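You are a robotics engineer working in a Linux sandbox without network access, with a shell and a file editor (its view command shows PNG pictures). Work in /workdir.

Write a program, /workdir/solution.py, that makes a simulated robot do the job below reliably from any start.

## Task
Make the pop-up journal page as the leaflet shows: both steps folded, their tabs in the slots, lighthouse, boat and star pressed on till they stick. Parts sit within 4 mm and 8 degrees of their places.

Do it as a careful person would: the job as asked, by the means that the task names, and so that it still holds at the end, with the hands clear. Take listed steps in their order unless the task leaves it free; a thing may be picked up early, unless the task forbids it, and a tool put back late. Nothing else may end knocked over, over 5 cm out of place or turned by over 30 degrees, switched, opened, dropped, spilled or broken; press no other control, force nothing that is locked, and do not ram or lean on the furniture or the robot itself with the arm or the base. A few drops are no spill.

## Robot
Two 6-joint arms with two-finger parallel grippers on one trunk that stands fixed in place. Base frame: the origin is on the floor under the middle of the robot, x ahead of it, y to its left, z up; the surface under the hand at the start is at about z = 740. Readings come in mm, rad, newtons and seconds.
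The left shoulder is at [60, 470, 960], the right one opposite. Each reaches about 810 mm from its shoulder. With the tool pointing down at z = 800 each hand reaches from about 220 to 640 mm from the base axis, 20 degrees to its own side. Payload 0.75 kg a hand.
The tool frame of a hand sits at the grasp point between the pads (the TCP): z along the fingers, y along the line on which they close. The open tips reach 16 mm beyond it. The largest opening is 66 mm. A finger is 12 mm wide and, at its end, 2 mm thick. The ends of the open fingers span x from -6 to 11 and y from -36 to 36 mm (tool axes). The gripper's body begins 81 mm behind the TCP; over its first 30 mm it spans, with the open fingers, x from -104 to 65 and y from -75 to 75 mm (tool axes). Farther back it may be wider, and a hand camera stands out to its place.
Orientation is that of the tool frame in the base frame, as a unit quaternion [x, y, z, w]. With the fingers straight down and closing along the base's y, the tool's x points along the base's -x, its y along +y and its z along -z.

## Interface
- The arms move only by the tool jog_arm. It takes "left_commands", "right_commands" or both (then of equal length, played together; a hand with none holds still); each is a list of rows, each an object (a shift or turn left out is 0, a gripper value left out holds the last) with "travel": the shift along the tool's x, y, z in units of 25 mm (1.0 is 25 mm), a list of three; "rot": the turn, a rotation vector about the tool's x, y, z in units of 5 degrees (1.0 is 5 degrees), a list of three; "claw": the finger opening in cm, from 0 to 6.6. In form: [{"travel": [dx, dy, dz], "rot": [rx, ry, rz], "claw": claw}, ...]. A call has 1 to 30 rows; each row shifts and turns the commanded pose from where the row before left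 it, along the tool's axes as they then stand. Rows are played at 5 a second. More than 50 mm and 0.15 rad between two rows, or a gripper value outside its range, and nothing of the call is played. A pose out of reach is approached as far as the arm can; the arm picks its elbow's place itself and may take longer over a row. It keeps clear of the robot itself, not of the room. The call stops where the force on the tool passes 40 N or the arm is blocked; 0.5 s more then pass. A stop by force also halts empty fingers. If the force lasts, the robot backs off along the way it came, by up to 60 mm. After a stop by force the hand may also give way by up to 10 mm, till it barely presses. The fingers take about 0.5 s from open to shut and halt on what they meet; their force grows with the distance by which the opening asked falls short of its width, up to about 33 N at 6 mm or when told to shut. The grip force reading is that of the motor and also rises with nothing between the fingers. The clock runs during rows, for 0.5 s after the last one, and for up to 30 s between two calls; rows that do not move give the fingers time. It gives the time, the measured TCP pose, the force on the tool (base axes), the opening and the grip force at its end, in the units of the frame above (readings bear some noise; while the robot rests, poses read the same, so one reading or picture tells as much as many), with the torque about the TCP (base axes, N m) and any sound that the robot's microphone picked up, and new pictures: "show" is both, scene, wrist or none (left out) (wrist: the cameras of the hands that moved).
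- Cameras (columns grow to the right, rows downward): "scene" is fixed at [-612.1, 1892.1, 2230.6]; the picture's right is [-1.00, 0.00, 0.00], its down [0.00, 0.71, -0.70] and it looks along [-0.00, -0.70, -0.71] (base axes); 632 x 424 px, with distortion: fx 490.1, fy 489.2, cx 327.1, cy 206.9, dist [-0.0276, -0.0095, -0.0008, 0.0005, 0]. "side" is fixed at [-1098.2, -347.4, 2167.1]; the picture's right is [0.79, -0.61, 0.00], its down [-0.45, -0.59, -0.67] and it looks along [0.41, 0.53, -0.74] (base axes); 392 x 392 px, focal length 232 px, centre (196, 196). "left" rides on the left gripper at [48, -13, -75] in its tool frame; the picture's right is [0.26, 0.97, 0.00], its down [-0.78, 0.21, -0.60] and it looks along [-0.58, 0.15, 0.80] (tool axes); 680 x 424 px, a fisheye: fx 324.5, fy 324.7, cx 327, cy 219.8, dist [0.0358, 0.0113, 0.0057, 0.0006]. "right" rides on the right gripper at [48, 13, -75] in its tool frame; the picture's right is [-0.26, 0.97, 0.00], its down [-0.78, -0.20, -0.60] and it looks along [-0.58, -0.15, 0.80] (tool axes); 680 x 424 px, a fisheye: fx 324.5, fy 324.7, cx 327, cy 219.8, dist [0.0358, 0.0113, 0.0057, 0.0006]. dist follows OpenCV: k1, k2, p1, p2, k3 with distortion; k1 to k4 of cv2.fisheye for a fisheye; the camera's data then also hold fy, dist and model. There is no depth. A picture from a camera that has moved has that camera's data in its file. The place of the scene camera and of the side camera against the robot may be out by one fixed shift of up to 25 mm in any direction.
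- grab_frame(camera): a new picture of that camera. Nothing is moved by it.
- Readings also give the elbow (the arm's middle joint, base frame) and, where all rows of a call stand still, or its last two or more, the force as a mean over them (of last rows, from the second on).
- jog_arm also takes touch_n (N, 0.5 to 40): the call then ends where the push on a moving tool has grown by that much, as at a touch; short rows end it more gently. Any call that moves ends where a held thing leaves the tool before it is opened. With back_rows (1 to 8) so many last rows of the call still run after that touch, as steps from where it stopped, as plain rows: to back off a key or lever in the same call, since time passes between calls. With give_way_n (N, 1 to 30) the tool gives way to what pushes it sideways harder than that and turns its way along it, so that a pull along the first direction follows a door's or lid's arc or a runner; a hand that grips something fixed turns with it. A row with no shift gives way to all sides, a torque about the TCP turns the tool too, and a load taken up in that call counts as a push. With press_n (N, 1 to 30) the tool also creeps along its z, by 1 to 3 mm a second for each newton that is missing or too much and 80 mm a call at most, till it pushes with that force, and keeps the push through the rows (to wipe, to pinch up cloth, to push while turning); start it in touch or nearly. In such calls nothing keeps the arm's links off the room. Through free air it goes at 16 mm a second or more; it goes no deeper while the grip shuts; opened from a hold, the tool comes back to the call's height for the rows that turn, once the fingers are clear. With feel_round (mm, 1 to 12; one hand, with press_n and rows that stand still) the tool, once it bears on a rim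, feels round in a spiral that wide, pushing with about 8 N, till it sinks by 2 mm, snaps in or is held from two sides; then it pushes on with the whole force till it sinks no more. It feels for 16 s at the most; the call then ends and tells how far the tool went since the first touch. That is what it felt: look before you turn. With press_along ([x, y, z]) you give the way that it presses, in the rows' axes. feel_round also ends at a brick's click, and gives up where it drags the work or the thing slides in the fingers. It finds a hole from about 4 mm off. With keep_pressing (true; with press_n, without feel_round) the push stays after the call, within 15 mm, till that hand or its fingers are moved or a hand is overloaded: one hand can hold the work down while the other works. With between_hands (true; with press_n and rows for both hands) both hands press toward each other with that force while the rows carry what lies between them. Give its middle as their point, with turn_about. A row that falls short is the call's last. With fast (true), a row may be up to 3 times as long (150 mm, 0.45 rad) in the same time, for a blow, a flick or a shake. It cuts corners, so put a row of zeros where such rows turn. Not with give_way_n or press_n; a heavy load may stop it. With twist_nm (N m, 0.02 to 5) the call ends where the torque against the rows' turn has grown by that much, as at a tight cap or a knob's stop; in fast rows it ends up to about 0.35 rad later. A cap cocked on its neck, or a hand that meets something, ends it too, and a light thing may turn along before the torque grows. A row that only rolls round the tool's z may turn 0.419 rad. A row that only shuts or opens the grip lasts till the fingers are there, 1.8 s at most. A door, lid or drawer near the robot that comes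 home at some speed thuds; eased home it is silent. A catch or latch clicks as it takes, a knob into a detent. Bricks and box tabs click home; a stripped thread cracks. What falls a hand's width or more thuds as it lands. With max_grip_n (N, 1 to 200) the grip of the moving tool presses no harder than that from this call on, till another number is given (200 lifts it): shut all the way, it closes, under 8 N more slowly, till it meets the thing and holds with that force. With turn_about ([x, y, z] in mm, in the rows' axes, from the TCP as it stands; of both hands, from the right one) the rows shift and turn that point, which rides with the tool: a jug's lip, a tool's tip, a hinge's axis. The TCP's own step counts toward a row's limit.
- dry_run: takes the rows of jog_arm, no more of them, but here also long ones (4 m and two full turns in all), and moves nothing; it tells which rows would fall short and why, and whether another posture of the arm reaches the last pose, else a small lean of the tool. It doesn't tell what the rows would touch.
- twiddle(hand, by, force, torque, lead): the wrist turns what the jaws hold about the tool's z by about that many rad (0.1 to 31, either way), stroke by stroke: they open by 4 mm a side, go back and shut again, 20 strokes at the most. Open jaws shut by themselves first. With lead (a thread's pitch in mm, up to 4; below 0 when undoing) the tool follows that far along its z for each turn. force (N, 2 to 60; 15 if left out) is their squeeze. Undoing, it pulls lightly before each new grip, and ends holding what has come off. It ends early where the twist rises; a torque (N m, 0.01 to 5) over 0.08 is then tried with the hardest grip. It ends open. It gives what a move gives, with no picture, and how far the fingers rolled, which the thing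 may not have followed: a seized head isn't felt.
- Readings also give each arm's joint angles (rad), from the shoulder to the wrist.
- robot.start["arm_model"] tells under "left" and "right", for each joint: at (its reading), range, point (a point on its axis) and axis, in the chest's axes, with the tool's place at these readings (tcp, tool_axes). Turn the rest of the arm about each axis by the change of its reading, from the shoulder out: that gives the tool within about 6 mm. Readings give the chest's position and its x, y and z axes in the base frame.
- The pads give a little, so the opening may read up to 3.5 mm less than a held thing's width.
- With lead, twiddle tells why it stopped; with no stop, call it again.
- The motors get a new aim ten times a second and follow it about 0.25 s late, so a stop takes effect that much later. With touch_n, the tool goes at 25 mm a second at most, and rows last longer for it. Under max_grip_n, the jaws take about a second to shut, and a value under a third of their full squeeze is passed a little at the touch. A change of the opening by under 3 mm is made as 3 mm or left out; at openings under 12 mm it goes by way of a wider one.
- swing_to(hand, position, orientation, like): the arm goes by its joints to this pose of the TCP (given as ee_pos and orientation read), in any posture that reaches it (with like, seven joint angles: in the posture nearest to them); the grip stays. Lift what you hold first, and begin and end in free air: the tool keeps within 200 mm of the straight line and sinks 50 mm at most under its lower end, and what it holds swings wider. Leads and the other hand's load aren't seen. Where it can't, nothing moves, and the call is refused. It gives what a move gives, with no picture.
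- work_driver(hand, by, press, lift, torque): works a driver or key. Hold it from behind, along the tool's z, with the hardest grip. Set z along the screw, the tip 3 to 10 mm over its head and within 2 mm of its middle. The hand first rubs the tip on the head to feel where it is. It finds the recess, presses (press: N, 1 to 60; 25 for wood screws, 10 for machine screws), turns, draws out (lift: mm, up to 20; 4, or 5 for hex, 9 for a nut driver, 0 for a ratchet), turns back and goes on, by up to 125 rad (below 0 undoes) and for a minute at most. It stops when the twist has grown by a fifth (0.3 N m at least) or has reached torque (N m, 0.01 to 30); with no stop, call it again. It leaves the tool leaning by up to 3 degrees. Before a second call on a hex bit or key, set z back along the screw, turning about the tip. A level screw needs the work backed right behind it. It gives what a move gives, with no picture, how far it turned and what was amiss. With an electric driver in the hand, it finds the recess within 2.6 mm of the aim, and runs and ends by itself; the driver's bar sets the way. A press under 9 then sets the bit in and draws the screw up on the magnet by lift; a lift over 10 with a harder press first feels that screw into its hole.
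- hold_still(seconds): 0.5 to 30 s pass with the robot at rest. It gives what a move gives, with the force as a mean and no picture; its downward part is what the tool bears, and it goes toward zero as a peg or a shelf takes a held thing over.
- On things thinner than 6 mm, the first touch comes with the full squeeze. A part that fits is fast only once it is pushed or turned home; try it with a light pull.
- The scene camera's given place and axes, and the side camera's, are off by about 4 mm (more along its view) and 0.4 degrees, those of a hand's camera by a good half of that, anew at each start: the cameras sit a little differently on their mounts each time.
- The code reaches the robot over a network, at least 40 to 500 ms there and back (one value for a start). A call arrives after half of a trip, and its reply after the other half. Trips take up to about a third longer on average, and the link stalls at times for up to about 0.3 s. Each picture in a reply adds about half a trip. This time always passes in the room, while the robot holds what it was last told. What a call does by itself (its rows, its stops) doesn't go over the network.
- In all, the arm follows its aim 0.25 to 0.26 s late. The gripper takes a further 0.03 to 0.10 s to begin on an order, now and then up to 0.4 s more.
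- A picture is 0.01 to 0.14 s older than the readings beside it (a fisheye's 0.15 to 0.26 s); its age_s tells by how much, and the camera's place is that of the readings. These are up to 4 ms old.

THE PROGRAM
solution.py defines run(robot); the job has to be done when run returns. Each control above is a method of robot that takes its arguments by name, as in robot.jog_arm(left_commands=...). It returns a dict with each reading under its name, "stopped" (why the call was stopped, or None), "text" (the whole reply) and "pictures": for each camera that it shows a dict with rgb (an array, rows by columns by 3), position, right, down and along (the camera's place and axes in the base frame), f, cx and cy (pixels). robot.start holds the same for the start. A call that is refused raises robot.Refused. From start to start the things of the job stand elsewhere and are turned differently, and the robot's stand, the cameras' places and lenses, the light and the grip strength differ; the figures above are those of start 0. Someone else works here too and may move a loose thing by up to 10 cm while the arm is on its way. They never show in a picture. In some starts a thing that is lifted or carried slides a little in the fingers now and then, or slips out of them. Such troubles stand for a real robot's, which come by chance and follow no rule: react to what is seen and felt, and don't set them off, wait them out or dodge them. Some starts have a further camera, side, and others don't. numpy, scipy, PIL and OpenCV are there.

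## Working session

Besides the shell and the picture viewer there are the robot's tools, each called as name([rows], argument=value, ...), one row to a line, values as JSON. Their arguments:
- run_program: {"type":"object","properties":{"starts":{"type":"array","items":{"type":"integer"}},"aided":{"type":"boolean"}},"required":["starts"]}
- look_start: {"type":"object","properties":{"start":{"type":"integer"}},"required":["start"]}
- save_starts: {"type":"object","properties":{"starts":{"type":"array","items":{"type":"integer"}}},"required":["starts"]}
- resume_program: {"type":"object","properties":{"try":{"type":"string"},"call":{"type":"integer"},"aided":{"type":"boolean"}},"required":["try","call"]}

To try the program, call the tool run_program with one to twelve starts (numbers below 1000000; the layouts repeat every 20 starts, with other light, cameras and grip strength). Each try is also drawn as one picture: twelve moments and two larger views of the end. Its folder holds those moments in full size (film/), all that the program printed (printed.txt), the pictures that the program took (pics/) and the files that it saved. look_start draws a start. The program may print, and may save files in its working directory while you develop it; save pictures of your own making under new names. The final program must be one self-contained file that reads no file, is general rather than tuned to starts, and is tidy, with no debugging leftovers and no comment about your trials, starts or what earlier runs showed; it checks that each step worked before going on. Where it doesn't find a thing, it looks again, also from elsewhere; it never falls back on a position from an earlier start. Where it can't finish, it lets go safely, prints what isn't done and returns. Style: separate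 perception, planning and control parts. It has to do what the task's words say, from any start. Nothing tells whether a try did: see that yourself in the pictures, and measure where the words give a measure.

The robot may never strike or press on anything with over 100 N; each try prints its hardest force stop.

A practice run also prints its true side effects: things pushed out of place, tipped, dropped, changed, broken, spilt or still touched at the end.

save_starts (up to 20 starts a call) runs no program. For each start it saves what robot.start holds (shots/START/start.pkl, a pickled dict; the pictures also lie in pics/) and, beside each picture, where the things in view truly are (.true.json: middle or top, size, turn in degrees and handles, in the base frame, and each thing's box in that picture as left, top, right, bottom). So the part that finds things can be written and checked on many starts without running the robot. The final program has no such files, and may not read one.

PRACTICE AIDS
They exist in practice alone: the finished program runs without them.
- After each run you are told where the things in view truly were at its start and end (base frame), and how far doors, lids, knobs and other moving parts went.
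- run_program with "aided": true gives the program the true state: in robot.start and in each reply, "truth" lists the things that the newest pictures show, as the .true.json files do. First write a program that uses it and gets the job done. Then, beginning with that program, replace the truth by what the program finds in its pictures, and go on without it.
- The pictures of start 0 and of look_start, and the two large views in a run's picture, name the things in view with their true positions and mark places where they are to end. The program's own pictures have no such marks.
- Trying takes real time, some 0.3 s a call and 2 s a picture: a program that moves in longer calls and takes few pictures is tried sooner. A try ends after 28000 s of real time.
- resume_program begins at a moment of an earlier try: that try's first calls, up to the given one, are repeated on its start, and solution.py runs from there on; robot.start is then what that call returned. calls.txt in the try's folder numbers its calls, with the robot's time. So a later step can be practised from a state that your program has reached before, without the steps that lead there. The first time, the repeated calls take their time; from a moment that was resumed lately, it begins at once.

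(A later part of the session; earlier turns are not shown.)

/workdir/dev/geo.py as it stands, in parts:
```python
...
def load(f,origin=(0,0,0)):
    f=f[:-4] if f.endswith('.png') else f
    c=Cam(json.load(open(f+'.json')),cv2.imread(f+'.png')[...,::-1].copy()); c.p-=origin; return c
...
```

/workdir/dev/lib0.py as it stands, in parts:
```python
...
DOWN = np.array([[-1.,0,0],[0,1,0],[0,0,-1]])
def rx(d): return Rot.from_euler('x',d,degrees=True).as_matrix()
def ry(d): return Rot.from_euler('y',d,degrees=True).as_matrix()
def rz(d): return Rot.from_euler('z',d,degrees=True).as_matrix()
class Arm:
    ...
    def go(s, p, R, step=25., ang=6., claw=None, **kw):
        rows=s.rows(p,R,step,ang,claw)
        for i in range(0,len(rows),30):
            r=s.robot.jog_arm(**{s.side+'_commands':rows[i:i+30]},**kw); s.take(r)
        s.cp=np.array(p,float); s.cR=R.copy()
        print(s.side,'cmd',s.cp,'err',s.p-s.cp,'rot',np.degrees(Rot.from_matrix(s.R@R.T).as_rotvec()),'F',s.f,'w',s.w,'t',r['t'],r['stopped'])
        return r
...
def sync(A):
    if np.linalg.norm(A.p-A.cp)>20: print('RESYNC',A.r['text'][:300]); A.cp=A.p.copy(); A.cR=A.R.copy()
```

View /workdir/pics/a.png

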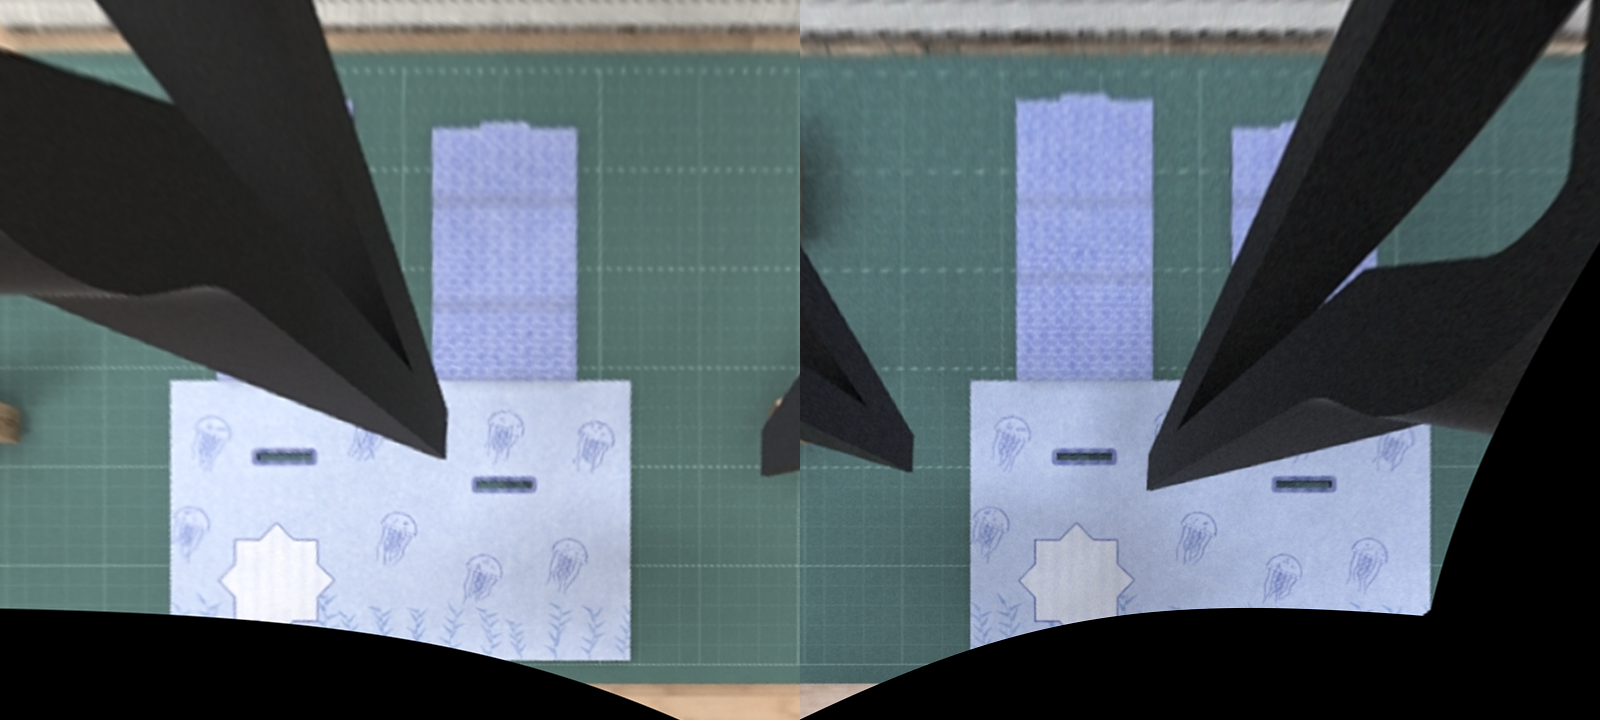

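```bash
cd /workdir/dev; cat > kin0.py <<'EOF'
import numpy as np, pickle
from scipy.spatial.transform import Rotation as Rot
np.set_printoptions(precision=3, suppress=True, linewidth=200)
for i in (0,2,9):
  s=pickle.load(open(f'../shots/{i}/start.pkl','rb'))
  for side in ('left','right'):
    m=s['arm_model'][side]; J=[0,1,3,4,5,6]
    at=np.array(m['at'])[J]; P=np.array(m['point'])[J]; A=np.array(m['axis'])[J]; A/=np.linalg.norm(A,axis=1)[:,None]
    # back to zero posture
    R=np.eye(3); t=np.zeros(3); Z=[]
    for k in range(6):
        Z.append((R@P[k]+t,R@A[k])); r=Rot.from_rotvec(-at[k]*A[k]).as_matrix()
        t=R@(P[k]-r@P[k])+t; R=R@r
    print(side,np.array([z[0] for z in Z]).round(1).tolist(),np.array([z[1] for z in Z]).round(3).tolist(),(R@m['tcp']+t).round(1),(R@np.array(m['tool_axes']).T).round(3).tolist())
L=pickle.load(open('../runs/002_start2/log.pkl','rb')); print(L[0][1].keys(), L[0][1]['pictures']['right'].keys())
EOF
python3 kin0.py
```

```text
left [[60.0, 470.0, -48.0], [60.0, 470.0, -0.0], [119.5, 470.0, 300.0], [119.5, 470.0, 500.0], [119.6, 470.0, 600.0], [119.5, 470.0, 704.7]] [[0.0, 0.0, -1.0], [0.0, 1.0, 0.0], [0.0, 1.0, 0.0], [-0.0, -0.0, -1.0], [0.0, 1.0, -0.0], [0.0, 0.0, -1.0]] [119.4 470.  799.7] [[1.0, 0.001, -0.001], [-0.001, 1.0, -0.0], [0.001, -0.0, 1.0]]
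right [[60.0, -470.0, -48.1], [60.0, -470.0, 0.0], [119.5, -470.0, 300.0], [119.5, -470.0, 500.1], [119.5, -470.0, 600.0], [119.6, -470.0, 704.7]] [[0.0, 0.0, 1.0], [0.0, 1.0, 0.0], [0.0, 1.0, -0.0], [0.0, 0.0, 1.0], [-0.0, 1.0, 0.0], [-0.0, -0.0, 1.0]] [ 119.4 -470.   799.8] [[1.0, -0.001, -0.001], [0.001, 1.0, -0.0], [0.001, 0.0, 1.0]]
left [[60.0, 470.0, -48.0], [60.0, 470.0, 0.0], [119.6, 470.0, 300.0], [119.6, 470.0, 500.1], [119.6, 470.0, 600.0], [119.7, 470.0, 704.8]] [[0.0, 0.0, -1.0], [-0.0, 1.0, 0.0], [-0.0, 1.0, -0.0], [0.0, 0.0, -1.0], [-0.0, 1.0, -0.0], [-0.0, -0.0, -1.0]] [119.5 470.  799.8] [[1.0, 0.001, -0.001], [-0.001, 1.0, 0.0], [0.001, -0.0, 1.0]]
right [[60.0, -470.0, -48.1], [60.0, -470.0, 0.0], [119.6, -470.0, 300.0], [119.6, -470.0, 500.0], [119.6, -470.0, 600.0], [119.6, -470.0, 704.8]] [[0.0, 0.0, 1.0], [0.0, 1.0, 0.0], [0.0, 1.0, 0.0], [-0.0, -0.0, 1.0], [0.0, 1.0, -0.0], [-0.0, 0.0, 1.0]] [ 119.5 -470.   799.8] [[1.0, -0.001, -0.001], [0.001, 1.0, 0.0], [0.001, -0.0, 1.0]]
left [[60.0, 470.0, -48.0], [60.0, 470.0, 0.0], [119.6, 470.0, 300.0], [119.6, 470.0, 500.0], [119.6, 470.0, 600.0], [119.6, 470.0, 704.7]] [[0.0, 0.0, -1.0], [-0.0, 1.0, 0.0], [-0.0, 1.0, -0.0], [-0.0, -0.0, -1.0], [0.0, 1.0, -0.0], [-0.0, -0.0, -1.0]] [119.5 470.1 799.7] [[1.0, 0.001, -0.001], [-0.001, 1.0, 0.0], [0.001, 0.0, 1.0]]
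right [[60.0, -470.0, -48.1], [60.0, -470.0, 0.0], [119.6, -470.0, 300.0], [119.6, -470.0, 500.0], [119.6, -470.0, 600.0], [119.6, -470.0, 704.7]] [[0.0, 0.0, 1.0], [0.0, 1.0, 0.0], [0.0, 1.0, 0.0], [0.0, 0.0, 1.0], [0.0, 1.0, -0.0], [0.0, 0.0, 1.0]] [ 119.6 -470.   799.7] [[1.0, -0.001, -0.001], [0.001, 1.0, 0.0], [0.001, -0.0, 1.0]]
dict_keys(['stopped', 'text', 'taken', 'truth', 'pictures']) dict_keys(['position', 'right', 'down', 'along', 'f', 'cx', 'cy', 'fy', 'dist', 'model', 'age_s', 'rgb'])
```

```bash
cd /workdir/dev; cat >> lib0.py <<'EOF'
class Rec:
    """Wraps the robot and records every call."""
    def __init__(s, robot): s.robot=robot; s.start=robot.start; s.Refused=robot.Refused; s.log=[('start',{},robot.start,None)]; s.note=None
    def __getattr__(s, name):
        def call(**kw):
            r=getattr(s.robot,name)(**kw); s.log.append((name,kw,r,s.note)); return r
        return call
    def dump(s): pickle.dump(s.log,open('log.pkl','wb'))
EOF
cat > e3.py <<'EOF'
def run(robot):
    robot=Rec(robot)
    try: body(robot)
    finally: robot.dump()
def body(robot):
    R=Arm(robot,'right'); L=Arm(robot,'left')
    O=np.array([t['centre'] for t in robot.start['truth'] if t['name']=='pop-up page'][0])
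    rng=np.random.default_rng(int(O[0]))
    L.go([330,450,1000],DOWN)
    for A,sg in ((R,-1),(L,1)):
        A.go(O+[40,0,150],DOWN)
        A.go(O+[0,0,70],DOWN)
        for w in (66,40,20,0,66):
            A.go(A.cp,A.cR,claw=w); robot.jog_arm(**{A.side+'_commands':[{}]*3}); robot.grab_frame(camera=A.side)
        for k in range(14):
            p=O+[rng.uniform(0,150),rng.uniform(-70,70),rng.uniform(60,130)]
            Rr=rz(-sg*rng.uniform(-10,100))@rx(rng.uniform(-20,20))@ry(rng.uniform(-25,10))@DOWN
            A.go(p,Rr); sync(A); robot.grab_frame(camera=A.side)
        A.go(O+[80,0,60],DOWN)
        for d in ([0,0,2],[0,0,-2],[2,0,0],[-2,0,0],[0,2,0],[0,-2,0]):
            for k in range(12): 
                A.go(A.cp+d,A.cR)
            robot.grab_frame(camera=A.side)
        A.go(O+[40,0,200],DOWN)
        A.go([330,450*sg,1000],DOWN)
EOF
cat lib0.py e3.py > ../solution.py
```

```text
(no output)
```

run_program(starts=[0,6], aided=true)

```text
start 0: the program ran to its end; ended at 250 s after 253 calls; force stops 0; side effects: none; picture: runs/004_start0/film.png
truly, at the start (base frame, mm): gummed lighthouse cutout middle [302.0, 250.0, 796.0], turned -90.0 degrees; gummed boat cutout middle [300.0, -190.0, 783.0], turned -90.0 degrees; gummed paper star middle [400.0, 250.0, 779.0], turned -90.0 degrees; pop-up page low step back middle [341.0, -22.0, 750.0], turned to 0.1 degrees (shut 90.0, open 0.0); pop-up page middle [252.0, 30.0, 750.0], turned -90.0 degrees; pop-up page low step top middle [386.0, -22.0, 750.0], turned to 0.0 degrees (shut 90.0, open 0.0); pop-up project board middle [330.0, 30.0, 759.0], turned -90.0 degrees; pop-up page tall step back middle [348.0, 88.0, 750.0], turned to 0.1 degrees (shut 90.0, open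 0.0); pop-up page low step face middle [431.0, -22.0, 750.0], turned to 0.0 degrees (shut 90.0, open 0.0); pop-up page tall step top middle [393.0, 88.0, 750.0], turned to 0.0 degrees (shut 90.0, open 0.0); pop-up page tall step face middle [438.0, 88.0, 750.0], turned to 0.0 degrees (shut 90.0, open 0.0); cotton cloth middle [498.0, 569.0, 759.0], its own corners [[570.0, 681.0, 755.0], [473.0, 645.0, 741.0], [364.0, 637.0, 741.0], [544.0, 463.0, 741.0]], 31% lying open; pop-up leaflet middle [613.0, 28.0, 873.0], turned -90.0 degrees
truly, at the end (base frame, mm): gummed lighthouse cutout middle [302.0, 250.0, 796.0], turned -90.0 degrees; gummed boat cutout middle [300.0, -190.0, 783.0], turned -90.0 degrees; gummed paper star middle [400.0, 250.0, 779.0], turned -90.0 degrees; cotton cloth middle [498.0, 569.0, 759.0], its own corners [[570.0, 681.0, 755.0], [473.0, 645.0, 741.0], [364.0, 637.0, 741.0], [544.0, 463.0, 741.0]], 31% lying open; pop-up page tall step back middle [348.0, 88.0, 750.0], turned to 0.1 degrees (shut 90.0, open 0.0); pop-up page tall step top middle [393.0, 88.0, 750.0], turned to 0.0 degrees (shut 90.0, open 0.0); pop-up page tall step face middle [438.0, 88.0, 750.0], turned to 0.0 degrees (shut 90.0, open 0.0)
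truly, parts that move: pop-up page low step back turns from 90 (shut) to 0 (open) degrees: 0.1 at the start, 0.1 to 0.1 on the way, 0.1 at the end; pop-up page low step top turns from 90 (shut) to 0 (open) degrees: 0 at the start, 0 to 0 on the way, 0 at the end; pop-up page tall step back turns from 90 (shut) to 0 (open) degrees: 0.1 at the start, 0.1 to 0.1 on the way, 0.1 at the end; pop-up page low step face turns from 90 (shut) to 0 (open) degrees: 0 at the start, 0 to 0 on the way, 0 at the end; pop-up page tall step top turns from 90 (shut) to 0 (open) degrees: 0 at the start, 0 to 0 on the way, 0 at the end; pop-up page tall step face turns from 90 (shut) to 0 (open) degrees: 0 at the start, 0 to 0 on the way, 0 at the end
 3.4 -4.5 -1.6] w 66.0 t 224.6 None
left cmd [332.  38. 810.] err [  1.6   1.8 -12.2] rot [1.4 0.1 0. ] F [ 2.  -5.2 -1.8] w 66.0 t 225.5 None
left cmd [332.  40. 810.] err [  1.5   1.2 -11.3] rot [1.3 0.  0.1] F [ 2.4 -4.4 -1.5] w 66.0 t 226.3 None
left cmd [332.  42. 810.] err [  1.8   1.2 -11.4] rot [1.3 0.  0.1] F [ 2.4 -5.1 -0.8] w 66.0 t 227.2 None
left cmd [332.  44. 810.] err [  1.    1.4 -11.5] rot [1.3 0.1 0.1] F [ 3.  -4.8 -1. ] w 66.0 t 228.1 None
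left cmd [332.  46. 810.] err [  1.3   2.  -12.1] rot [1.4 0.1 0.1] F [ 2.6 -4.6 -1.1] w 66.0 t 229.0 None
left cmd [332.  48. 810.] err [  1.9   2.5 -11.5] rot [1.3 0.1 0.1] F [ 2.1 -4.5 -1.6] w 66.0 t 229.9 None
left cmd [332.  50. 810.] err [  1.2   1.7 -11.5] rot [1.3 0.1 0.1] F [ 2.8 -5.3 -0.8] w 66.0 t 230.7 None
left cmd [332.  52. 810.] err [  1.6   1.9 -10.3] rot [1.3 0.  0.1] F [ 3.1 -5.3 -1.4] w 66.0 t 231.6 None
left cmd [332.  54. 810.] err [  0.9   1.8 -10.1] rot [1.3 0.  0.1] F [ 2.6 -3.9 -0.9] w 66.0 t 232.5 None
left cmd [332.  52. 810.] err [  0.9   3.9 -10. ] rot [1.3 0.  0.1] F [ 0.5  0.2 -1.5] w 66.0 t 233.6 None
left cmd [332.  50. 810.] err [ 0.8  6.  -9.3] rot [1.3 0.1 0.1] F [-0.7  0.2 -0.9] w 66.0 t 234.5 None
left cmd [332.  48. 810.] err [ 2.2  5.7 -6.5] rot [ 1.1 -0.1  0.1] F [-1.3  3.1 -0.3] w 66.0 t 235.3 None
left cmd [332.  46. 810.] err [ 4.1  5.  -3.2] rot [ 0.8 -0.3  0.1] F [-3.   3.7  0. ] w 66.0 t 236.2 None
left cmd [332.  44. 810.] err [ 4.3  5.  -1.9] rot [ 0.6 -0.5  0. ] F [-2.8  3.9  0.3] w 66.0 t 237.1 None
left cmd [332.  42. 810.] err [ 3.4  3.9 -1.7] rot [ 0.6 -0.5  0. ] F [-2.7  4.5  0.6] w 66.0 t 238.0 None
left cmd [332.  40. 810.] err [ 2.9  4.  -1.7] rot [ 0.6 -0.5  0. ] F [-2.7  4.8  1. ] w 66.0 t 238.9 None
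left cmd [332.  38. 810.] err [ 3.9  4.6 -1.8] rot [ 0.6 -0.5  0. ] F [-3.2  4.5  0.5] w 66.0 t 239.7 None
left cmd [332.  36. 810.] err [ 3.5  4.3 -2.1] rot [ 0.7 -0.5  0. ] F [-3.4  4.2 -0.1] w 66.0 t 240.6 None
left cmd [332.  34. 810.] err [ 4.8  4.5 -1.4] rot [ 0.7 -0.5  0. ] F [-1.8  4.9  0.7] w 66.0 t 241.5 None
left cmd [332.  32. 810.] err [ 3.8  5.3 -1.4] rot [ 0.7 -0.5  0. ] F [-2.   3.9  0.8] w 66.0 t 242.3 None
left cmd [332.  30. 810.] err [ 5.3  4.3 -1.8] rot [ 0.7 -0.5  0. ] F [-2.7  5.2  0.2] w 66.0 t 243.2 None
left cmd [292.  30. 950.] err [  3.3   5.8 -16.3] rot [ 1.9  0.2 -0.1] F [-0.1 -0.2 -1.6] w 66.0 t 245.3 None
left cmd [ 330.  450. 1000.] err [-0.2 -0.5 -5.3] rot [-0.3 -0.3  0.2] F [ 2.7 -0.5 -0.2] w 66.0 t 249.4 None

start 6: the program ran to its end; ended at 291 s after 253 calls; force stops 0; side effects: none; picture: runs/004_start6/film.png
truly, at the start (base frame, mm): gummed lighthouse cutout middle [352.0, 200.0, 796.0], turned -90.0 degrees; gummed boat cutout middle [350.0, -240.0, 783.0], turned -90.0 degrees; gummed paper star middle [450.0, 200.0, 779.0], turned -90.0 degrees; pop-up page low step back middle [391.0, -72.0, 750.0], turned to 0.1 degrees (shut 90.0, open 0.0); pop-up page middle [302.0, -20.0, 750.0], turned -90.0 degrees; pop-up page low step top middle [436.0, -72.0, 750.0], turned to 0.0 degrees (shut 90.0, open 0.0); pop-up project board middle [380.0, -20.0, 759.0], turned -90.0 degrees; pop-up page tall step back middle [398.0, 38.0, 750.0], turned to 0.1 degrees (shut 90.0, open 0.0); pop-up page low step face middle [481.0, -72.0, 750.0], turned to 0.0 degrees (shut 90.0, open 0.0); pop-up page tall step top middle [443.0, 38.0, 750.0], turned to 0.0 degrees (shut 90.0, open 0.0); pop-up page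 tall step face middle [488.0, 38.0, 750.0], turned to 0.0 degrees (shut 90.0, open 0.0); pop-up leaflet middle [655.0, -20.0, 873.0], turned -90.0 degrees
truly, at the end (base frame, mm): gummed lighthouse cutout middle [352.0, 200.0, 796.0], turned -90.0 degrees; gummed boat cutout middle [350.0, -240.0, 783.0], turned -90.0 degrees; gummed paper star middle [450.0, 200.0, 779.0], turned -90.0 degrees; cotton cloth middle [548.0, 519.0, 759.0], its own corners [[619.0, 631.0, 755.0], [523.0, 595.0, 741.0], [414.0, 587.0, 741.0], [594.0, 413.0, 741.0]], 31% lying open
truly, parts that move: pop-up page low step back turns from 90 (shut) to 0 (open) degrees: 0.1 at the start, 0.1 to 0.1 on the way, 0.1 at the end; pop-up page low step top turns from 90 (shut) to 0 (open) degrees: 0 at the start, 0 to 0 on the way, 0 at the end; pop-up page tall step back turns from 90 (shut) to 0 (open) degrees: 0.1 at the start, 0.1 to 0.1 on the way, 0.1 at the end; pop-up page low step face turns from 90 (shut) to 0 (open) degrees: 0 at the start, 0 to 0 on the way, 0 at the end; pop-up page tall step top turns from 90 (shut) to 0 (open) degrees: 0 at the start, 0 to 0 on the way, 0 at the end; pop-up page tall step face turns from 90 (shut) to 0 (open) degrees: 0 at the start, 0 to 0 on the way, 0 at the end
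err [-3.3  2.3 -4.4] rot [0.5 0.2 0.2] F [ 5.  -7.2 -1.5] w 66.1 t 262.3 None
left cmd [382. -12. 810.] err [-4.5  2.1 -3.4] rot [0.3 0.2 0.2] F [ 3.4 -7.9 -1.2] w 66.1 t 263.2 None
left cmd [382. -10. 810.] err [-5.5  1.2 -4. ] rot [0.3 0.2 0.2] F [ 4.  -6.7 -2.2] w 66.1 t 264.2 None
left cmd [382.  -8. 810.] err [-6.2  1.1 -3.1] rot [0.3 0.2 0.1] F [ 4.7 -7.1 -1.5] w 66.1 t 265.2 None
left cmd [382.  -6. 810.] err [-6.7  1.2 -3. ] rot [0.3 0.2 0.1] F [ 4.1 -7.1 -0.6] w 66.1 t 266.2 None
left cmd [382.  -4. 810.] err [-5.9  2.1 -2.8] rot [0.5 0.2 0.2] F [ 5.3 -6.2 -1.1] w 66.1 t 267.2 None
left cmd [382.  -2. 810.] err [-6.4  0.9 -2.7] rot [0.5 0.2 0.2] F [ 3.5 -6.8 -0.9] w 66.1 t 268.1 None
left cmd [382.   0. 810.] err [-7.   1.  -2.2] rot [0.3 0.2 0.1] F [ 3.7 -7.4 -0.7] w 66.1 t 269.2 None
left cmd [382.   2. 810.] err [-7.1  0.3 -2.4] rot [0.3 0.1 0.2] F [ 4.1 -7.2 -1.1] w 66.1 t 270.2 None
left cmd [382.   4. 810.] err [-6.3  0.1 -3. ] rot [0.3 0.2 0.2] F [ 3.5 -5.9 -1.6] w 66.1 t 271.2 None
left cmd [382.   2. 810.] err [-6.2  2.3 -2.8] rot [0.3 0.2 0.2] F [ 0.9 -2.  -1.2] w 66.1 t 272.6 None
left cmd [382.   0. 810.] err [-5.8  3.7 -0.1] rot [0.3 0.1 0.2] F [-1.8  2.8 -1.5] w 66.1 t 273.7 None
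left cmd [382.  -2. 810.] err [-5.1  4.6  2.1] rot [0.1 0.  0.2] F [-1.8  4.4 -1.1] w 66.1 t 274.7 None
left cmd [382.  -4. 810.] err [-2.7  3.2  9.7] rot [-0.5 -0.5  0.2] F [-4.4  5.5  0.4] w 66.1 t 275.6 None
left cmd [382.  -6. 810.] err [-1.6  3.7  9.7] rot [-0.5 -0.5  0.2] F [-4.2  6.3  0.1] w 66.1 t 276.6 None
left cmd [382.  -8. 810.] err [-0.8  4.4 10. ] rot [-0.6 -0.5  0.2] F [-3.9  6.1 -0.2] w 66.1 t 277.6 None
left cmd [382. -10. 810.] err [-0.3  5.   9.8] rot [-0.5 -0.5  0.3] F [-3.3  6.6  0.7] w 66.1 t 278.6 None
left cmd [382. -12. 810.] err [0.1 5.1 9.4] rot [-0.5 -0.5  0.3] F [-3.5  5.4  0.9] w 66.1 t 279.5 None
left cmd [382. -14. 810.] err [ 0.2  4.  10.4] rot [-0.5 -0.5  0.2] F [-3.8  5.7  0.1] w 66.1 t 280.5 None
left cmd [382. -16. 810.] err [-0.1  4.2  9.7] rot [-0.5 -0.5  0.2] F [-3.2  6.5 -0.6] w 66.1 t 281.5 None
left cmd [382. -18. 810.] err [-0.8  4.4  9.3] rot [-0.5 -0.5  0.2] F [-2.9  6.3  0.8] w 66.1 t 282.6 None
left cmd [382. -20. 810.] err [-0.1  4.5 10. ] rot [-0.6 -0.5  0.2] F [-4.   7.4  0.3] w 66.1 t 283.6 None
left cmd [342. -20. 950.] err [-2.6  6.2 -5.3] rot [0.8 0.3 0.1] F [ 0.4 -1.2 -1.9] w 66.1 t 286.1 None
left cmd [ 330.  450. 1000.] err [-5.4  2.4 -1. ] rot [-1.6 -0.3  0.3] F [ 3.3 -0.5  0.7] w 66.1 t 290.6 None
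```

```bash
cd /workdir/dev; cat > kin.py <<'EOF'
import numpy as np
from scipy.spatial.transform import Rotation as Rot
def rot(v): return Rot.from_rotvec(v).as_matrix()
def rvec(R): return Rot.from_matrix(R).as_rotvec()
JI=[0,1,3,4,5,6]
class Kin:
    def __init__(s,start,side):
        m=start['arm_model'][side]; s.at=np.array(m['at'])[JI]; c=np.array(start['chest position'])
        s.P=np.array(m['point'])[JI]+c; A=np.array(m['axis'])[JI]; s.A=A/np.linalg.norm(A,axis=1)[:,None]
        s.tcp=np.array(m['tcp'])+c; u,_,v=np.linalg.svd(np.array(m['tool_axes']).T); s.R0=u@v; s.lim=np.array(m['range'])[JI]
    def fk(s,q,full=False):
        R=np.eye(3); t=np.zeros(3); P=np.zeros((6,3)); A=np.zeros((6,3)); rs=Rot.from_rotvec((q-s.at)[:,None]*s.A).as_matrix()
        for k in range(6):
            P[k]=R@s.P[k]+t; A[k]=R@s.A[k]; t=R@(s.P[k]-rs[k]@s.P[k])+t; R=R@rs[k]
        p=R@s.tcp+t
        if full: return p,R@s.R0,P,A
        return p,R@s.R0
    def jac(s,q):
        p,R,P,A=s.fk(q,True); return p,R,np.vstack([np.cross(A,p-P).T,A.T])
    def ik(s,p,R,q):
        q=q.copy()
        for _ in range(40):
            a,B,J=s.jac(q); e=np.r_[p-a,rvec(R@B.T)*200]; J[3:]*=200
            if np.abs(e).max()<1e-3: break
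            d=np.linalg.solve(J.T@J+np.eye(6)*4,J.T@e); q+=d*min(1,.3/np.abs(d).max())
        return q
EOF
cat > a1.py <<'EOF'
from kin import *
import pickle,sys
np.set_printoptions(precision=1, suppress=True, linewidth=200)
log=pickle.load(open(sys.argv[1],'rb')); st=log[0][2]
for side in sys.argv[2:]:
    K=Kin(st,side); cp=np.array(st[side+'_ee_pos']); cR=Rot.from_quat(st[side+'_orientation']).as_matrix(); qp=np.array(st[side+'_joint angles'])[JI]; qcp=qp
    n=0
    for name,kw,r,_ in log[1:]:
        if name!='jog_arm' or side+'_commands' not in kw: continue
        for row in kw[side+'_commands']:
            cp=cp+cR@np.array(row.get('travel',[0,0,0]))*25; cR=cR@rot(np.radians(np.array(row.get('rot',[0,0,0]))*5))
        q=np.array(r[side+'_joint angles'])[JI]; qc=K.ik(cp,cR,q); p,R,J=K.jac(q)
        J[:3]/=1000; tau=J.T@np.r_[r[side+'_contact_force'],r[side+'_torque']]
        n+=1
        if n>11 and n<76: print(side[0],n,'dqc',(qc-qcp)*1e3,'dq',(q-qp)*1e3,'err',(qc-q)*1e3,'tau*10',tau*10,'fk',p-r[side+'_ee_pos'])
        qp=q;qcp=qc
EOF
python3 a1.py ../runs/004_start0/log.pkl right | sed 's/  */ /g'
```

```text
r 12 dqc [-0. 0. -0. 0. 0. -0.] dq [0. 0. 2. 0. 0. 0.] err [ 1. 10.2 -4. 5.8 -1.3 3.8] tau*10 [ 2. -1.9 -1.2 0.9 -0.3 -0.3] fk [-0.3 0.1 0.2]
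r 13 dqc [ -117.3 34.6 -223.2 -55.3 101.7 -1030.4] dq [ -112. 36. -218. -47. 103. -1021.] err [-4.3 8.9 -9.1 -2.6 -2.6 -5.6] tau*10 [ 1.8 4.8 17.5 1.1 14.4 0.1] fk [-0.5 0.2 0.3]
r 14 dqc [ -22.8 338.2 -451.6 -172.3 440.7 96.3] dq [ -23. 349. -469. -168. 445. 80.] err [-4.1 -2. 8.3 -6.8 -6.9 10.7] tau*10 [-7.6 10.9 16.1 -1.2 15.3 -0.2] fk [-0.1 -0.1 0.3]
r 15 dqc [ -78.1 -6. -134.3 367.8 -0.3 -489. ] dq [ -3. 53. -126. 19. 48. -40.] err [ -79.2 -60.9 0. 342. -55.2 -438.3] tau*10 [-3.9 8.6 11.1 -0.7 11.3 0.2] fk [-0.3 0.5 -0.2]
r 16 dqc [ 70.9 -73.1 66. 164.1 -40.9 731.9] dq [ 94. -12. 66. 150. -123. 756.] err [-102.2 -122.1 0. 356. 26.9 -462.5] tau*10 [ -1.9 -5. -14.4 -1.5 -18.1 -0.4] fk [ 0.2 0.1 -0.1]
r 17 dqc [ -59.9 138.9 -431. 362.6 219.7 -815.5] dq [ -9. -201. 169. 276. -161. -969.] err [-153.1 217.8 -600. 442.6 407.6 -308.9] tau*10 [-0.4 3.8 8.4 -1. 8.5 0.2] fk [-0.3 0.3 -0.1]
r 18 dqc [ 57.8 -681. 1474.1 -554.7 -1127.7 368.1] dq [ 152. -407. 1030. -801. -562. 1013.] err [-247.3 -56.2 -155.9 689. -158.1 -953.8] tau*10 [ 1. 2.8 -12.9 -1.9 -9.6 0. ] fk [ 0.3 -0.2 0.4]
r 19 dqc [ -54.7 635.9 -1130.1 369.7 1112.7 -779.6] dq [ -232. 628. -1286. 749. 759. -1194.] err [ -70. -48.3 0. 309.7 195.6 -539.4] tau*10 [ 7.1 3.4 9.2 1.8 12.8 0.4] fk [0.1 0.1 0.7]
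r 20 dqc [-191.2 65.4 -206.9 -35.1 4.1 319.2] dq [-114. -626. 981. -176. -501. 321.] err [ -147.2 643.1 -1187.9 450.6 700.7 -541.2] tau*10 [ -3.8 -7.9 -15.9 -1. -9.2 -0.2] fk [0.3 0.5 0.4]
r 21 dqc [ 106.1 -15.3 -175.5 59.9 78.5 650.5] dq [233. -45. 77. -69. -38. 701.] err [ -274. 672.8 -1440.3 579.5 817.2 -591.7] tau*10 [ 0.3 -4.3 -17. -0.7 -11. -0.5] fk [ 0.2 -0.3 -0.4]
r 22 dqc [ -17.9 92.1 -11.7 455.5 -30.1 -830.5] dq [ -137. 164. -252. 533. -58. -1282.] err [ -154.9 600.9 -1200. 502. 845.1 -140.2] tau*10 [ 8.4 15.3 19.6 -1.6 10.6 -0.1] fk [-0.1 0.1 0. ]
r 23 dqc [ 50.1 -186.8 311.2 -244. -314.6 564.8] dq [ 124. -79. 236. -396. -269. 961.] err [ -228.8 493.1 -1124.8 654. 799.5 -536.4] tau*10 [ -1.9 2.4 -15. -0.2 -11.3 -0.2] fk [-0.1 0.4 0.3]
r 24 dqc [ 20.6 162. -244.8 -255.5 125.5 -171.2] dq [ -52. 155. -279. -164. 287. -146.] err [ -156.2 500.1 -1090.5 562.5 638. -561.6] tau*10 [-1.1 11.9 19.9 1.1 12.2 0.6] fk [0.5 0.2 0.9]
r 25 dqc [-111.4 -135.2 285.5 -6.5 25.3 -623. ] dq [-173. 23. -205. 151. 248. -697.] err [ -94.6 341.9 -600. 405. 415.3 -487.6] tau*10 [-2.1 10.9 18.3 -1.1 12.6 0.6] fk [0.3 0.2 0.1]
r 26 dqc [ 16. -447.1 726.5 212.4 -521.6 -545.3] dq [ 264. -408. 786. -240. -651. -1.] err [ -342.6 302.8 -659.5 857.4 544.6 -1031.9] tau*10 [ -2.3 -0.3 -13.1 -1. -8.1 0.3] fk [0.1 0.1 0.2]
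r 27 dqc [ 100. 478.9 -724.5 -235.4 477. 1875. ] dq [-145. 521. -784. 181. 591. 1384.] err [ -97.6 260.7 -600. 441. 430.7 -540.8] tau*10 [-0.6 10.2 21.5 -0.9 16.2 -0.5] fk [0.3 0.2 0.8]
r 28 dqc [-1.4 2. -9. 0.3 6.2 2.2] dq [ 0. 4. -9. 2. 5. 1.] err [ -98.9 258.7 -600. 439.3 431.9 -539.6] tau*10 [-3.1 1.8 7.8 -2.2 7.2 -1. ] fk [0.5 0.2 0.7]
r 29 dqc [-1.3 -2.5 0. -0.4 2.8 -0.2] dq [0. 0. 0. 0. 0. 0.] err [-100.3 256.2 -600. 438.9 434.7 -539.8] tau*10 [-2.4 3. 9.9 -1.6 8.4 -0.6] fk [0.5 0.2 0.7]
r 30 dqc [-1.3 -2.5 -0. -0.4 2.8 -0.2] dq [0. 0. 0. 0. 4. 0.] err [-101.6 253.7 -600. 438.6 433.5 -540. ] tau*10 [ 1.6 7.9 13.1 -0.1 9. -0.6] fk [0.2 0.1 0.5]
r 31 dqc [-1.3 -2.5 0. -0.4 2.8 -0.2] dq [0. 0. 0. 0. 5. 0.] err [-103. 251.2 -600. 438.2 431.4 -540.2] tau*10 [ 5.5 0.2 2.3 0.8 2. -0.9] fk [0.2 0. 0.5]
r 32 dqc [-1.3 -2. -1. -0.3 3.2 0.1] dq [ 0. 0. -1. 0. 4. 0.] err [-104.3 249.2 -600. 437.8 430.5 -540.1] tau*10 [-3.4 6. 4.6 -2. 1.4 -0.6] fk [0.4 0.4 0.5]
r 33 dqc [-1.3 -2.5 0. -0.4 2.8 -0.2] dq [0. 0. 0. 0. 3. 0.] err [-105.6 246.8 -600. 437.4 430.3 -540.3] tau*10 [ 1.2 10.3 7.3 -0.5 1.8 -0.7] fk [0.4 0.2 0.4]
r 34 dqc [-1.3 -2.5 0. -0.4 2.8 -0.2] dq [0. 0. 0. 0. 4. 0.] err [-107. 244.3 -600. 437. 429.1 -540.5] tau*10 [ 3.4 3.8 -7. 0.7 -9.2 -0.4] fk [ 0.2 -0.2 0.2]
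r 35 dqc [-1.3 -2.5 0. -0.4 2.8 -0.2] dq [0. 0. 0. 0. 5. 0.] err [-108.3 241.8 -600. 436.6 427. -540.7] tau*10 [-2. 5.4 3.6 -1.2 0.6 -0.4] fk [ 0.1 -0.2 0.1]
r 36 dqc [-1.3 -2.5 0. -0.4 2.7 -0.2] dq [ 0. -4. 0. 0. 0. 0.] err [-109.6 243.3 -600. 436.2 429.6 -540.9] tau*10 [ -0.7 2.3 -9.2 -1. -10.6 -0.4] fk [ 0.3 -0.1 0.3]
r 37 dqc [-1.3 -2.5 0. -0.5 2.8 -0.2] dq [ 0. -1. 0. 0. 7. 0.] err [-111. 241.9 -600. 435.8 425.5 -541.1] tau*10 [-0.9 4.1 -3. -0.9 -5.4 -0.6] fk [ 0.4 -0.1 0.4]
r 38 dqc [-1.3 -2.4 0. -0.4 2.8 -0.2] dq [0. 0. 0. 0. 3. 0.] err [-112.3 239.4 -600. 435.4 425.3 -541.3] tau*10 [ 4.8 11.1 5.7 0.8 -0.2 -0.8] fk [ 0.4 -0.2 0.1]
r 39 dqc [-1.4 1.9 -9. 0.3 6. 2.3] dq [ 0. 0. -9. 0. 9. 0.] err [-113.7 241.3 -600. 435.7 422.3 -538.9] tau*10 [-1.8 11.6 2.2 -0.9 -3.9 -0.1] fk [-0.1 -0.5 -0.1]
r 40 dqc [ 1.3 3.4 -2. 0.6 -2.1 0.8] dq [ 0. -2. -2. 0. -3. 0.] err [-112.3 246.7 -600. 436.3 423.2 -538.2] tau*10 [-1.2 3.8 -3.2 -0.8 -4.9 -0.5] fk [0.2 0.3 0.6]
r 41 dqc [ 1.3 2.5 0. 0.4 -2.8 0.2] dq [ 0. 0. 0. 0. -6. 0.] err [-111. 249.2 -600. 436.8 426.3 -538. ] tau*10 [ -4. 0.4 -9.8 -2. -10. -0.4] fk [0.3 0.3 0.3]
r 42 dqc [ 1.3 1.5 2. 0.2 -3.5 -0.4] dq [ 0. 0. 2. 0. -5. 0.] err [-109.7 250.7 -600. 437. 427.9 -538.4] tau*10 [ -4.5 -9.3 -19.8 -2.1 -15. -0.4] fk [ 0.2 -0.2 -0.3]
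r 43 dqc [ 1.3 1.5 2. 0.3 -3.5 -0.3] dq [ 0. -2. 2. 0. -5. 2.] err [-108.3 254.1 -600. 437.3 429.3 -540.7] tau*10 [ -2.1 -11.2 -17.5 -0.9 -11.8 -0.4] fk [ 0.2 -0. 0.7]
r 44 dqc [ 1.3 2.5 -0. 0.4 -2.7 0.2] dq [0. 0. 0. 0. 0. 0.] err [-107. 256.6 -600. 437.6 426.6 -540.5] tau*10 [ 0.9 -1.3 -5.7 -0.4 -4.8 -0.8] fk [ 0.2 -0. 0.6]
r 45 dqc [ 1.3 2. 1. 0.3 -3.2 -0.1] dq [ 0. 0. 1. 0. -7. 0.] err [-105.7 258.6 -600. 438. 430.4 -540.6] tau*10 [ -2.7 -7.7 -13.4 -1.3 -9.3 -0.5] fk [ 0.2 -0.1 1.1]
r 46 dqc [ 1.3 1.5 2. 0.3 -3.6 -0.4] dq [ 0. 0. 2. 0. -7. 0.] err [-104.3 260.1 -600. 438.2 433.8 -541. ] tau*10 [ -4. -6.7 -12. -1.8 -8.5 -0.4] fk [0.2 0.4 1. ]
r 47 dqc [ 1.3 1.5 2. 0.2 -3.5 -0.4] dq [ 0. 0. 2. 0. -4. 0.] err [-103. 261.6 -600. 438.5 434.3 -541.3] tau*10 [ 1. -10.3 -11.7 0. -6.2 -0.3] fk [0.2 0.3 0.6]
r 48 dqc [ 1.3 2.5 0. 0.4 -2.7 0.2] dq [0. 0. 0. 0. 0. 0.] err [-101.6 264.1 -600. 438.8 431.5 -541.1] tau*10 [ 2.5 1.9 1.8 0.5 1. -0.3] fk [0.1 0.2 0.7]
r 49 dqc [ 1.3 1.5 2. 0.2 -3.6 -0.3] dq [ 0. 0. 2. 0. -5. 0.] err [-100.3 265.6 -600. 439.1 433. -541.4] tau*10 [-0.8 -4.6 -7.1 -0.7 -4.5 -0.4] fk [-0.1 0.2 0.6]
r 50 dqc [ 1.3 2.5 0. 0.4 -2.8 0.2] dq [ 0. 0. 0. 0. -3. 0.] err [ -99. 268.1 -600. 439.4 433.2 -541.3] tau*10 [ 2.8 -4.9 -2.9 0.5 -0. -0.4] fk [0. 0.2 0.8]
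r 51 dqc [ 1.3 2.5 0. 0.4 -2.8 0.2] dq [ 0. 4. 0. 0. -6. 0.] err [ -97.6 266.6 -600. 439.8 436.3 -541.1] tau*10 [ 2.7 -6.1 -4.1 -0.3 -0.8 -0.8] fk [ 0.1 -0.1 -0.1]
r 52 dqc [-1. 1.2 -0. -1.5 -0.9 -1. ] dq [0. 7. 0. 0. 4. 0.] err [ -98.6 260.8 -600. 438.3 431.4 -542. ] tau*10 [ 1.7 4.9 13.3 0.8 10.9 -0.1] fk [0.4 0.2 0.8]
r 53 dqc [ -1.1 6.6 -11. -0.6 3. 2.1] dq [ 0. 8. -11. 2. 7. 0.] err [ -99.7 259.4 -600. 435.7 427.4 -540. ] tau*10 [ 4.6 11.2 20.1 1.5 14.8 -0.1] fk [-0.5 0.4 0.3]
r 54 dqc [-1.1 2.6 -3. -1.2 -0.1 0. ] dq [-4. 0. -3. 0. 2. 0.] err [ -96.8 262. -600. 434.5 425.4 -540. ] tau*10 [-0.3 10.1 20.2 0.1 15.2 0.5] fk [-0.4 0.1 0.6]
r 55 dqc [ -1.1 6.6 -11. -0.4 2.4 2.1] dq [ -3. 7. -11. 0. 3. -2.] err [ -94.9 261.6 -600. 434.1 424.8 -535.9] tau*10 [-6.4 1.7 11.8 -1.9 11.2 0.3] fk [-0. 0.4 0.2]
r 56 dqc [-1.1 3.6 -5. -0.9 0.3 0.5] dq [-4. 2. -5. 0. 4. -3.] err [ -92. 263.2 -600. 433.2 421.1 -532.3] tau*10 [ 2.8 7.8 17.5 1.2 14. 0.4] fk [0.1 0.1 0.2]
r 57 dqc [-1.1 5.5 -9. -0.1 0.8 1.4] dq [-1. 5. -9. 0. 3. -2.] err [ -92.1 263.7 -600. 433.1 418.9 -528.9] tau*10 [ 1.3 9.8 15.1 0.6 10.1 0.7] fk [0.3 0.5 0.9]
r 58 dqc [ -1.5 9.2 -17. 4.3 -3.2 2. ] dq [ -6. 11. -17. 0. 9. -3.] err [ -87.6 261.8 -600. 437.5 406.8 -523.8] tau*10 [-0. 7.4 19.4 -0. 16.1 0.4] fk [ 0.1 -0.4 0.2]
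r 59 dqc [ -2.6 4.7 -11. 20.9 -41.2 -3.6] dq [ 0. 5. -11. 0. 5. -2.] err [ -90.2 261.5 -600. 458.4 360.5 -525.5] tau*10 [-0.7 12.2 21.1 -0.2 15.6 0.2] fk [-0.2 0.2 0.6]
r 60 dqc [ -0.6 5.2 -8. -16.2 20.9 -2. ] dq [-5. 2. -8. 0. 5. -4.] err [ -85.8 264.7 -600. 442.2 376.4 -523.4] tau*10 [ 2.2 3.3 14.7 0.9 13.7 0.2] fk [ 0.2 -0.2 0.7]
r 61 dqc [ 0.3 8.9 -13. -13.3 42.7 -1.1] dq [ -3. 7. -13. 0. 6. -5.] err [ -82.5 266.6 -600. 428.9 413. -519.6] tau*10 [ 2.2 13.1 22.3 0.9 16.8 0.1] fk [-0.1 0.3 -0. ]
r 62 dqc [-0.8 5.2 -8. -3.1 7.5 0.9] dq [-4. 3. -8. 0. 5. -3.] err [ -79.3 268.9 -600. 425.8 415.5 -515.6] tau*10 [ 4. 13.3 22.4 1.6 16.6 0.6] fk [0.2 0.4 0.3]
r 63 dqc [ -0.7 11.7 -21. -2.8 13.2 4.7] dq [ -2. 11. -21. 0. 12. -4.] err [ -78. 269.6 -600. 423. 416.8 -506.9] tau*10 [ 2.6 5.9 17.4 0.8 15.8 0.4] fk [-0.4 0.2 -0.3]
r 64 dqc [ 1. -0.1 -2. 1.7 2. 1.3] dq [ 0. 0. -2. 0. -3. 0.] err [ -77.1 269.5 -600. 424.7 421.8 -505.5] tau*10 [-1.7 -2.4 -1.9 -0.5 -0.4 0.4] fk [-0.1 0.4 0.5]
r 65 dqc [ 0.9 -7. 12. 1.9 -6.1 -2.5] dq [ 0. 0. 12. 0. -11. 0.] err [ -76.2 262.5 -600. 426.6 426.7 -508.1] tau*10 [ 2. 1.2 -6.1 -0.2 -7.2 0.1] fk [-0.4 0.4 0.6]
r 66 dqc [ 0.7 -9.2 16. 3.1 -11.7 -3.1] dq [ 0. 0. 16. 0. -7. 0.] err [ -75.5 253.3 -600. 429.7 422. -511.2] tau*10 [ -1.5 -1.7 -13.4 -0.9 -13.3 -0.3] fk [-0.3 0.4 0.6]
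r 67 dqc [ 0.8 -4.8 7. 3.6 -8.7 -0.3] dq [ 2. 0. 7. 0. -3. 0.] err [ -76.7 248.5 -600. 433.3 416.3 -511.5] tau*10 [ 2.3 -6.6 -15.9 -0.1 -13.3 -0.6] fk [ 0. -0.2 0.5]
r 68 dqc [ -0.9 -11.3 16. 33.3 -75.2 3.7] dq [ 2. -4. 16. 0. -7. 2.] err [ -79.6 241.3 -600. 466.6 348. -509.8] tau*10 [ 2.7 -9.8 -22.2 0.4 -18.1 -0.7] fk [-0. -0.1 0.3]
r 69 dqc [ 3.1 -6.6 17. -30.4 60.4 1.9] dq [ 3. -7. 17. 0. -11. 3.] err [ -79.5 241.7 -600. 436.2 419.4 -510.9] tau*10 [ -3.9 -4.4 -18.9 -2. -17. -0.8] fk [-0.2 -0. -0.1]
r 70 dqc [ 1.3 -6.9 12. -1.7 0.9 -1.6] dq [ 2. -7. 12. 0. -7. 2.] err [ -80.2 241.8 -600. 434.4 427.4 -514.5] tau*10 [ -0.3 -2.9 -17.9 -0.7 -16.6 -0.5] fk [0.6 0.3 0.8]
r 71 dqc [ 1.1 -4. 6. 0.5 -0.1 -0.6] dq [ 4. -1. 6. 0. -2. 5.] err [ -83.1 238.8 -600. 434.9 429.3 -520.1] tau*10 [ -4.1 1.1 -13.7 -1.7 -14.7 -0.6] fk [ 0.2 -0.3 -0.7]
r 72 dqc [ 1.1 -7.1 12. 0.1 -2.4 -2.3] dq [ 3. -9. 12. 0. -5. 2.] err [ -84.9 240.7 -600. 435. 431.9 -524.4] tau*10 [ 1.2 -1.3 -15.5 -0.5 -15.1 -0.9] fk [0. 0.1 0.3]
r 73 dqc [ 1.1 -4.6 7. 0.8 -1.3 -1. ] dq [ 7. -4. 7. 0. -3. 7.] err [ -90.8 240.1 -600. 435.8 433.6 -532.3] tau*10 [ -4.2 -2.1 -17.1 -2. -16.2 -0.7] fk [-0.1 0.3 0.8]
r 74 dqc [ 1.1 -5.1 8. 0.8 -1.8 -1.2] dq [ 2. -3. 8. 0. -4. 2.] err [ -91.7 238. -600. 436.7 435.9 -535.6] tau*10 [ -6.7 -2. -17.2 -2.2 -16. -0.6] fk [-0.4 0.4 -0. ]
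r 75 dqc [ 1.1 -3.2 4. 1.2 -0.5 -0.1] dq [ 3. -4. 4. 0. -2. 3.] err [ -93.6 238.9 -600. 437.8 437.4 -538.7] tau*10 [ 0.9 -3.2 -17.7 0.1 -16.1 -0.5] fk [0.3 0.2 1.2]
```

```bash
cd /workdir/dev; cat > plot.py <<'EOF'
import numpy as np, cv2
COL=[(200,0,0),(0,0,220),(0,150,0),(0,140,220),(160,0,160),(90,90,90)]
def panel(series,w=600,h=200,title='',xs=None,dots=False):
    im=np.full((h,w,3),255,np.uint8); ys=np.concatenate([np.asarray(s,float) for s in series]); lo,hi=np.nanmin(ys),np.nanmax(ys); hi+=1e-9
    if xs is None: xs=[np.arange(len(s)) for s in series]
    xa=np.concatenate(xs); x0,x1=xa.min(),xa.max()+1e-9
    Y=lambda y:(h-12-(np.asarray(y,float)-lo)/(hi-lo)*(h-26)); X=lambda x:35+(np.asarray(x,float)-x0)/(x1-x0)*(w-42)
    st=10**np.floor(np.log10((hi-lo)/2.5)); st*= 1 if (hi-lo)/st<8 else (2 if (hi-lo)/st<16 else 5)
    for y in np.arange(np.ceil(lo/st)*st,hi,st):
        cv2.line(im,(35,int(Y(y))),(w,int(Y(y))),(220,220,220)); cv2.putText(im,'%g'%round(y,4),(0,int(Y(y))+4),0,.35,(0,0,0))
    for k,(s,x) in enumerate(zip(series,xs)):
        P=np.c_[X(x),Y(s)].astype(np.int32)
        if not dots: cv2.polylines(im,[P],False,COL[k%6],1,cv2.LINE_AA)
        for p in P: cv2.circle(im,tuple(map(int,p)),2 if dots else 1,COL[k%6],-1)
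    cv2.putText(im,title+'  x:%.3g..%.3g'%(x0,x1),(40,10),0,.4,(0,0,0)); return im
def grid(ps,c,f='/workdir/pics/a.png'):
    while len(ps)%c: ps.append(ps[0]*0+255)
    cv2.imwrite(f,np.vstack([np.hstack(ps[i:i+c]) for i in range(0,len(ps),c)]))
EOF
cat > a2.py <<'EOF'
from kin import *
from plot import *
import pickle,sys,re
ps=[[] for _ in range(6)]
for run in ('004_start0','004_start6'):
    log=pickle.load(open(f'../runs/{run}/log.pkl','rb')); st=log[0][2]; side='left'
    K=Kin(st,side); rows=[(kw,r) for n,kw,r,_ in log[1:] if n=='jog_arm' and side+'_commands' in kw][-75:-2]
    O=np.array([t['centre'] for t in st['truth'] if t['name']=='pop-up page'][0]); cp=O+[80,0,60]; cR=np.diag([-1.,1,-1]); Q=[];QC=[]
    for i,(kw,r) in enumerate(rows):
        if i: cp=cp+cR@np.array(kw[side+'_commands'][0]['travel'])*25
        q=np.array(r[side+'_joint angles'])[JI]; Q.append(K.ik(np.array(r[side+'_ee_pos']),Rot.from_quat(r[side+'_orientation']).as_matrix(),q)); QC.append(K.ik(cp,cR,q))
    Q=np.array(Q);QC=np.array(QC)
    for j in range(6): ps[j].append(panel([(QC[:,j]-QC[0,j])*1e3,(Q[:,j]-QC[0,j])*1e3,(QC-Q)[:,j]*1e3],700,170,f'j{j+1} {run}'))
grid(sum(ps,[]),2)
EOF
python3 a2.py
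```

```text
(no output)
```

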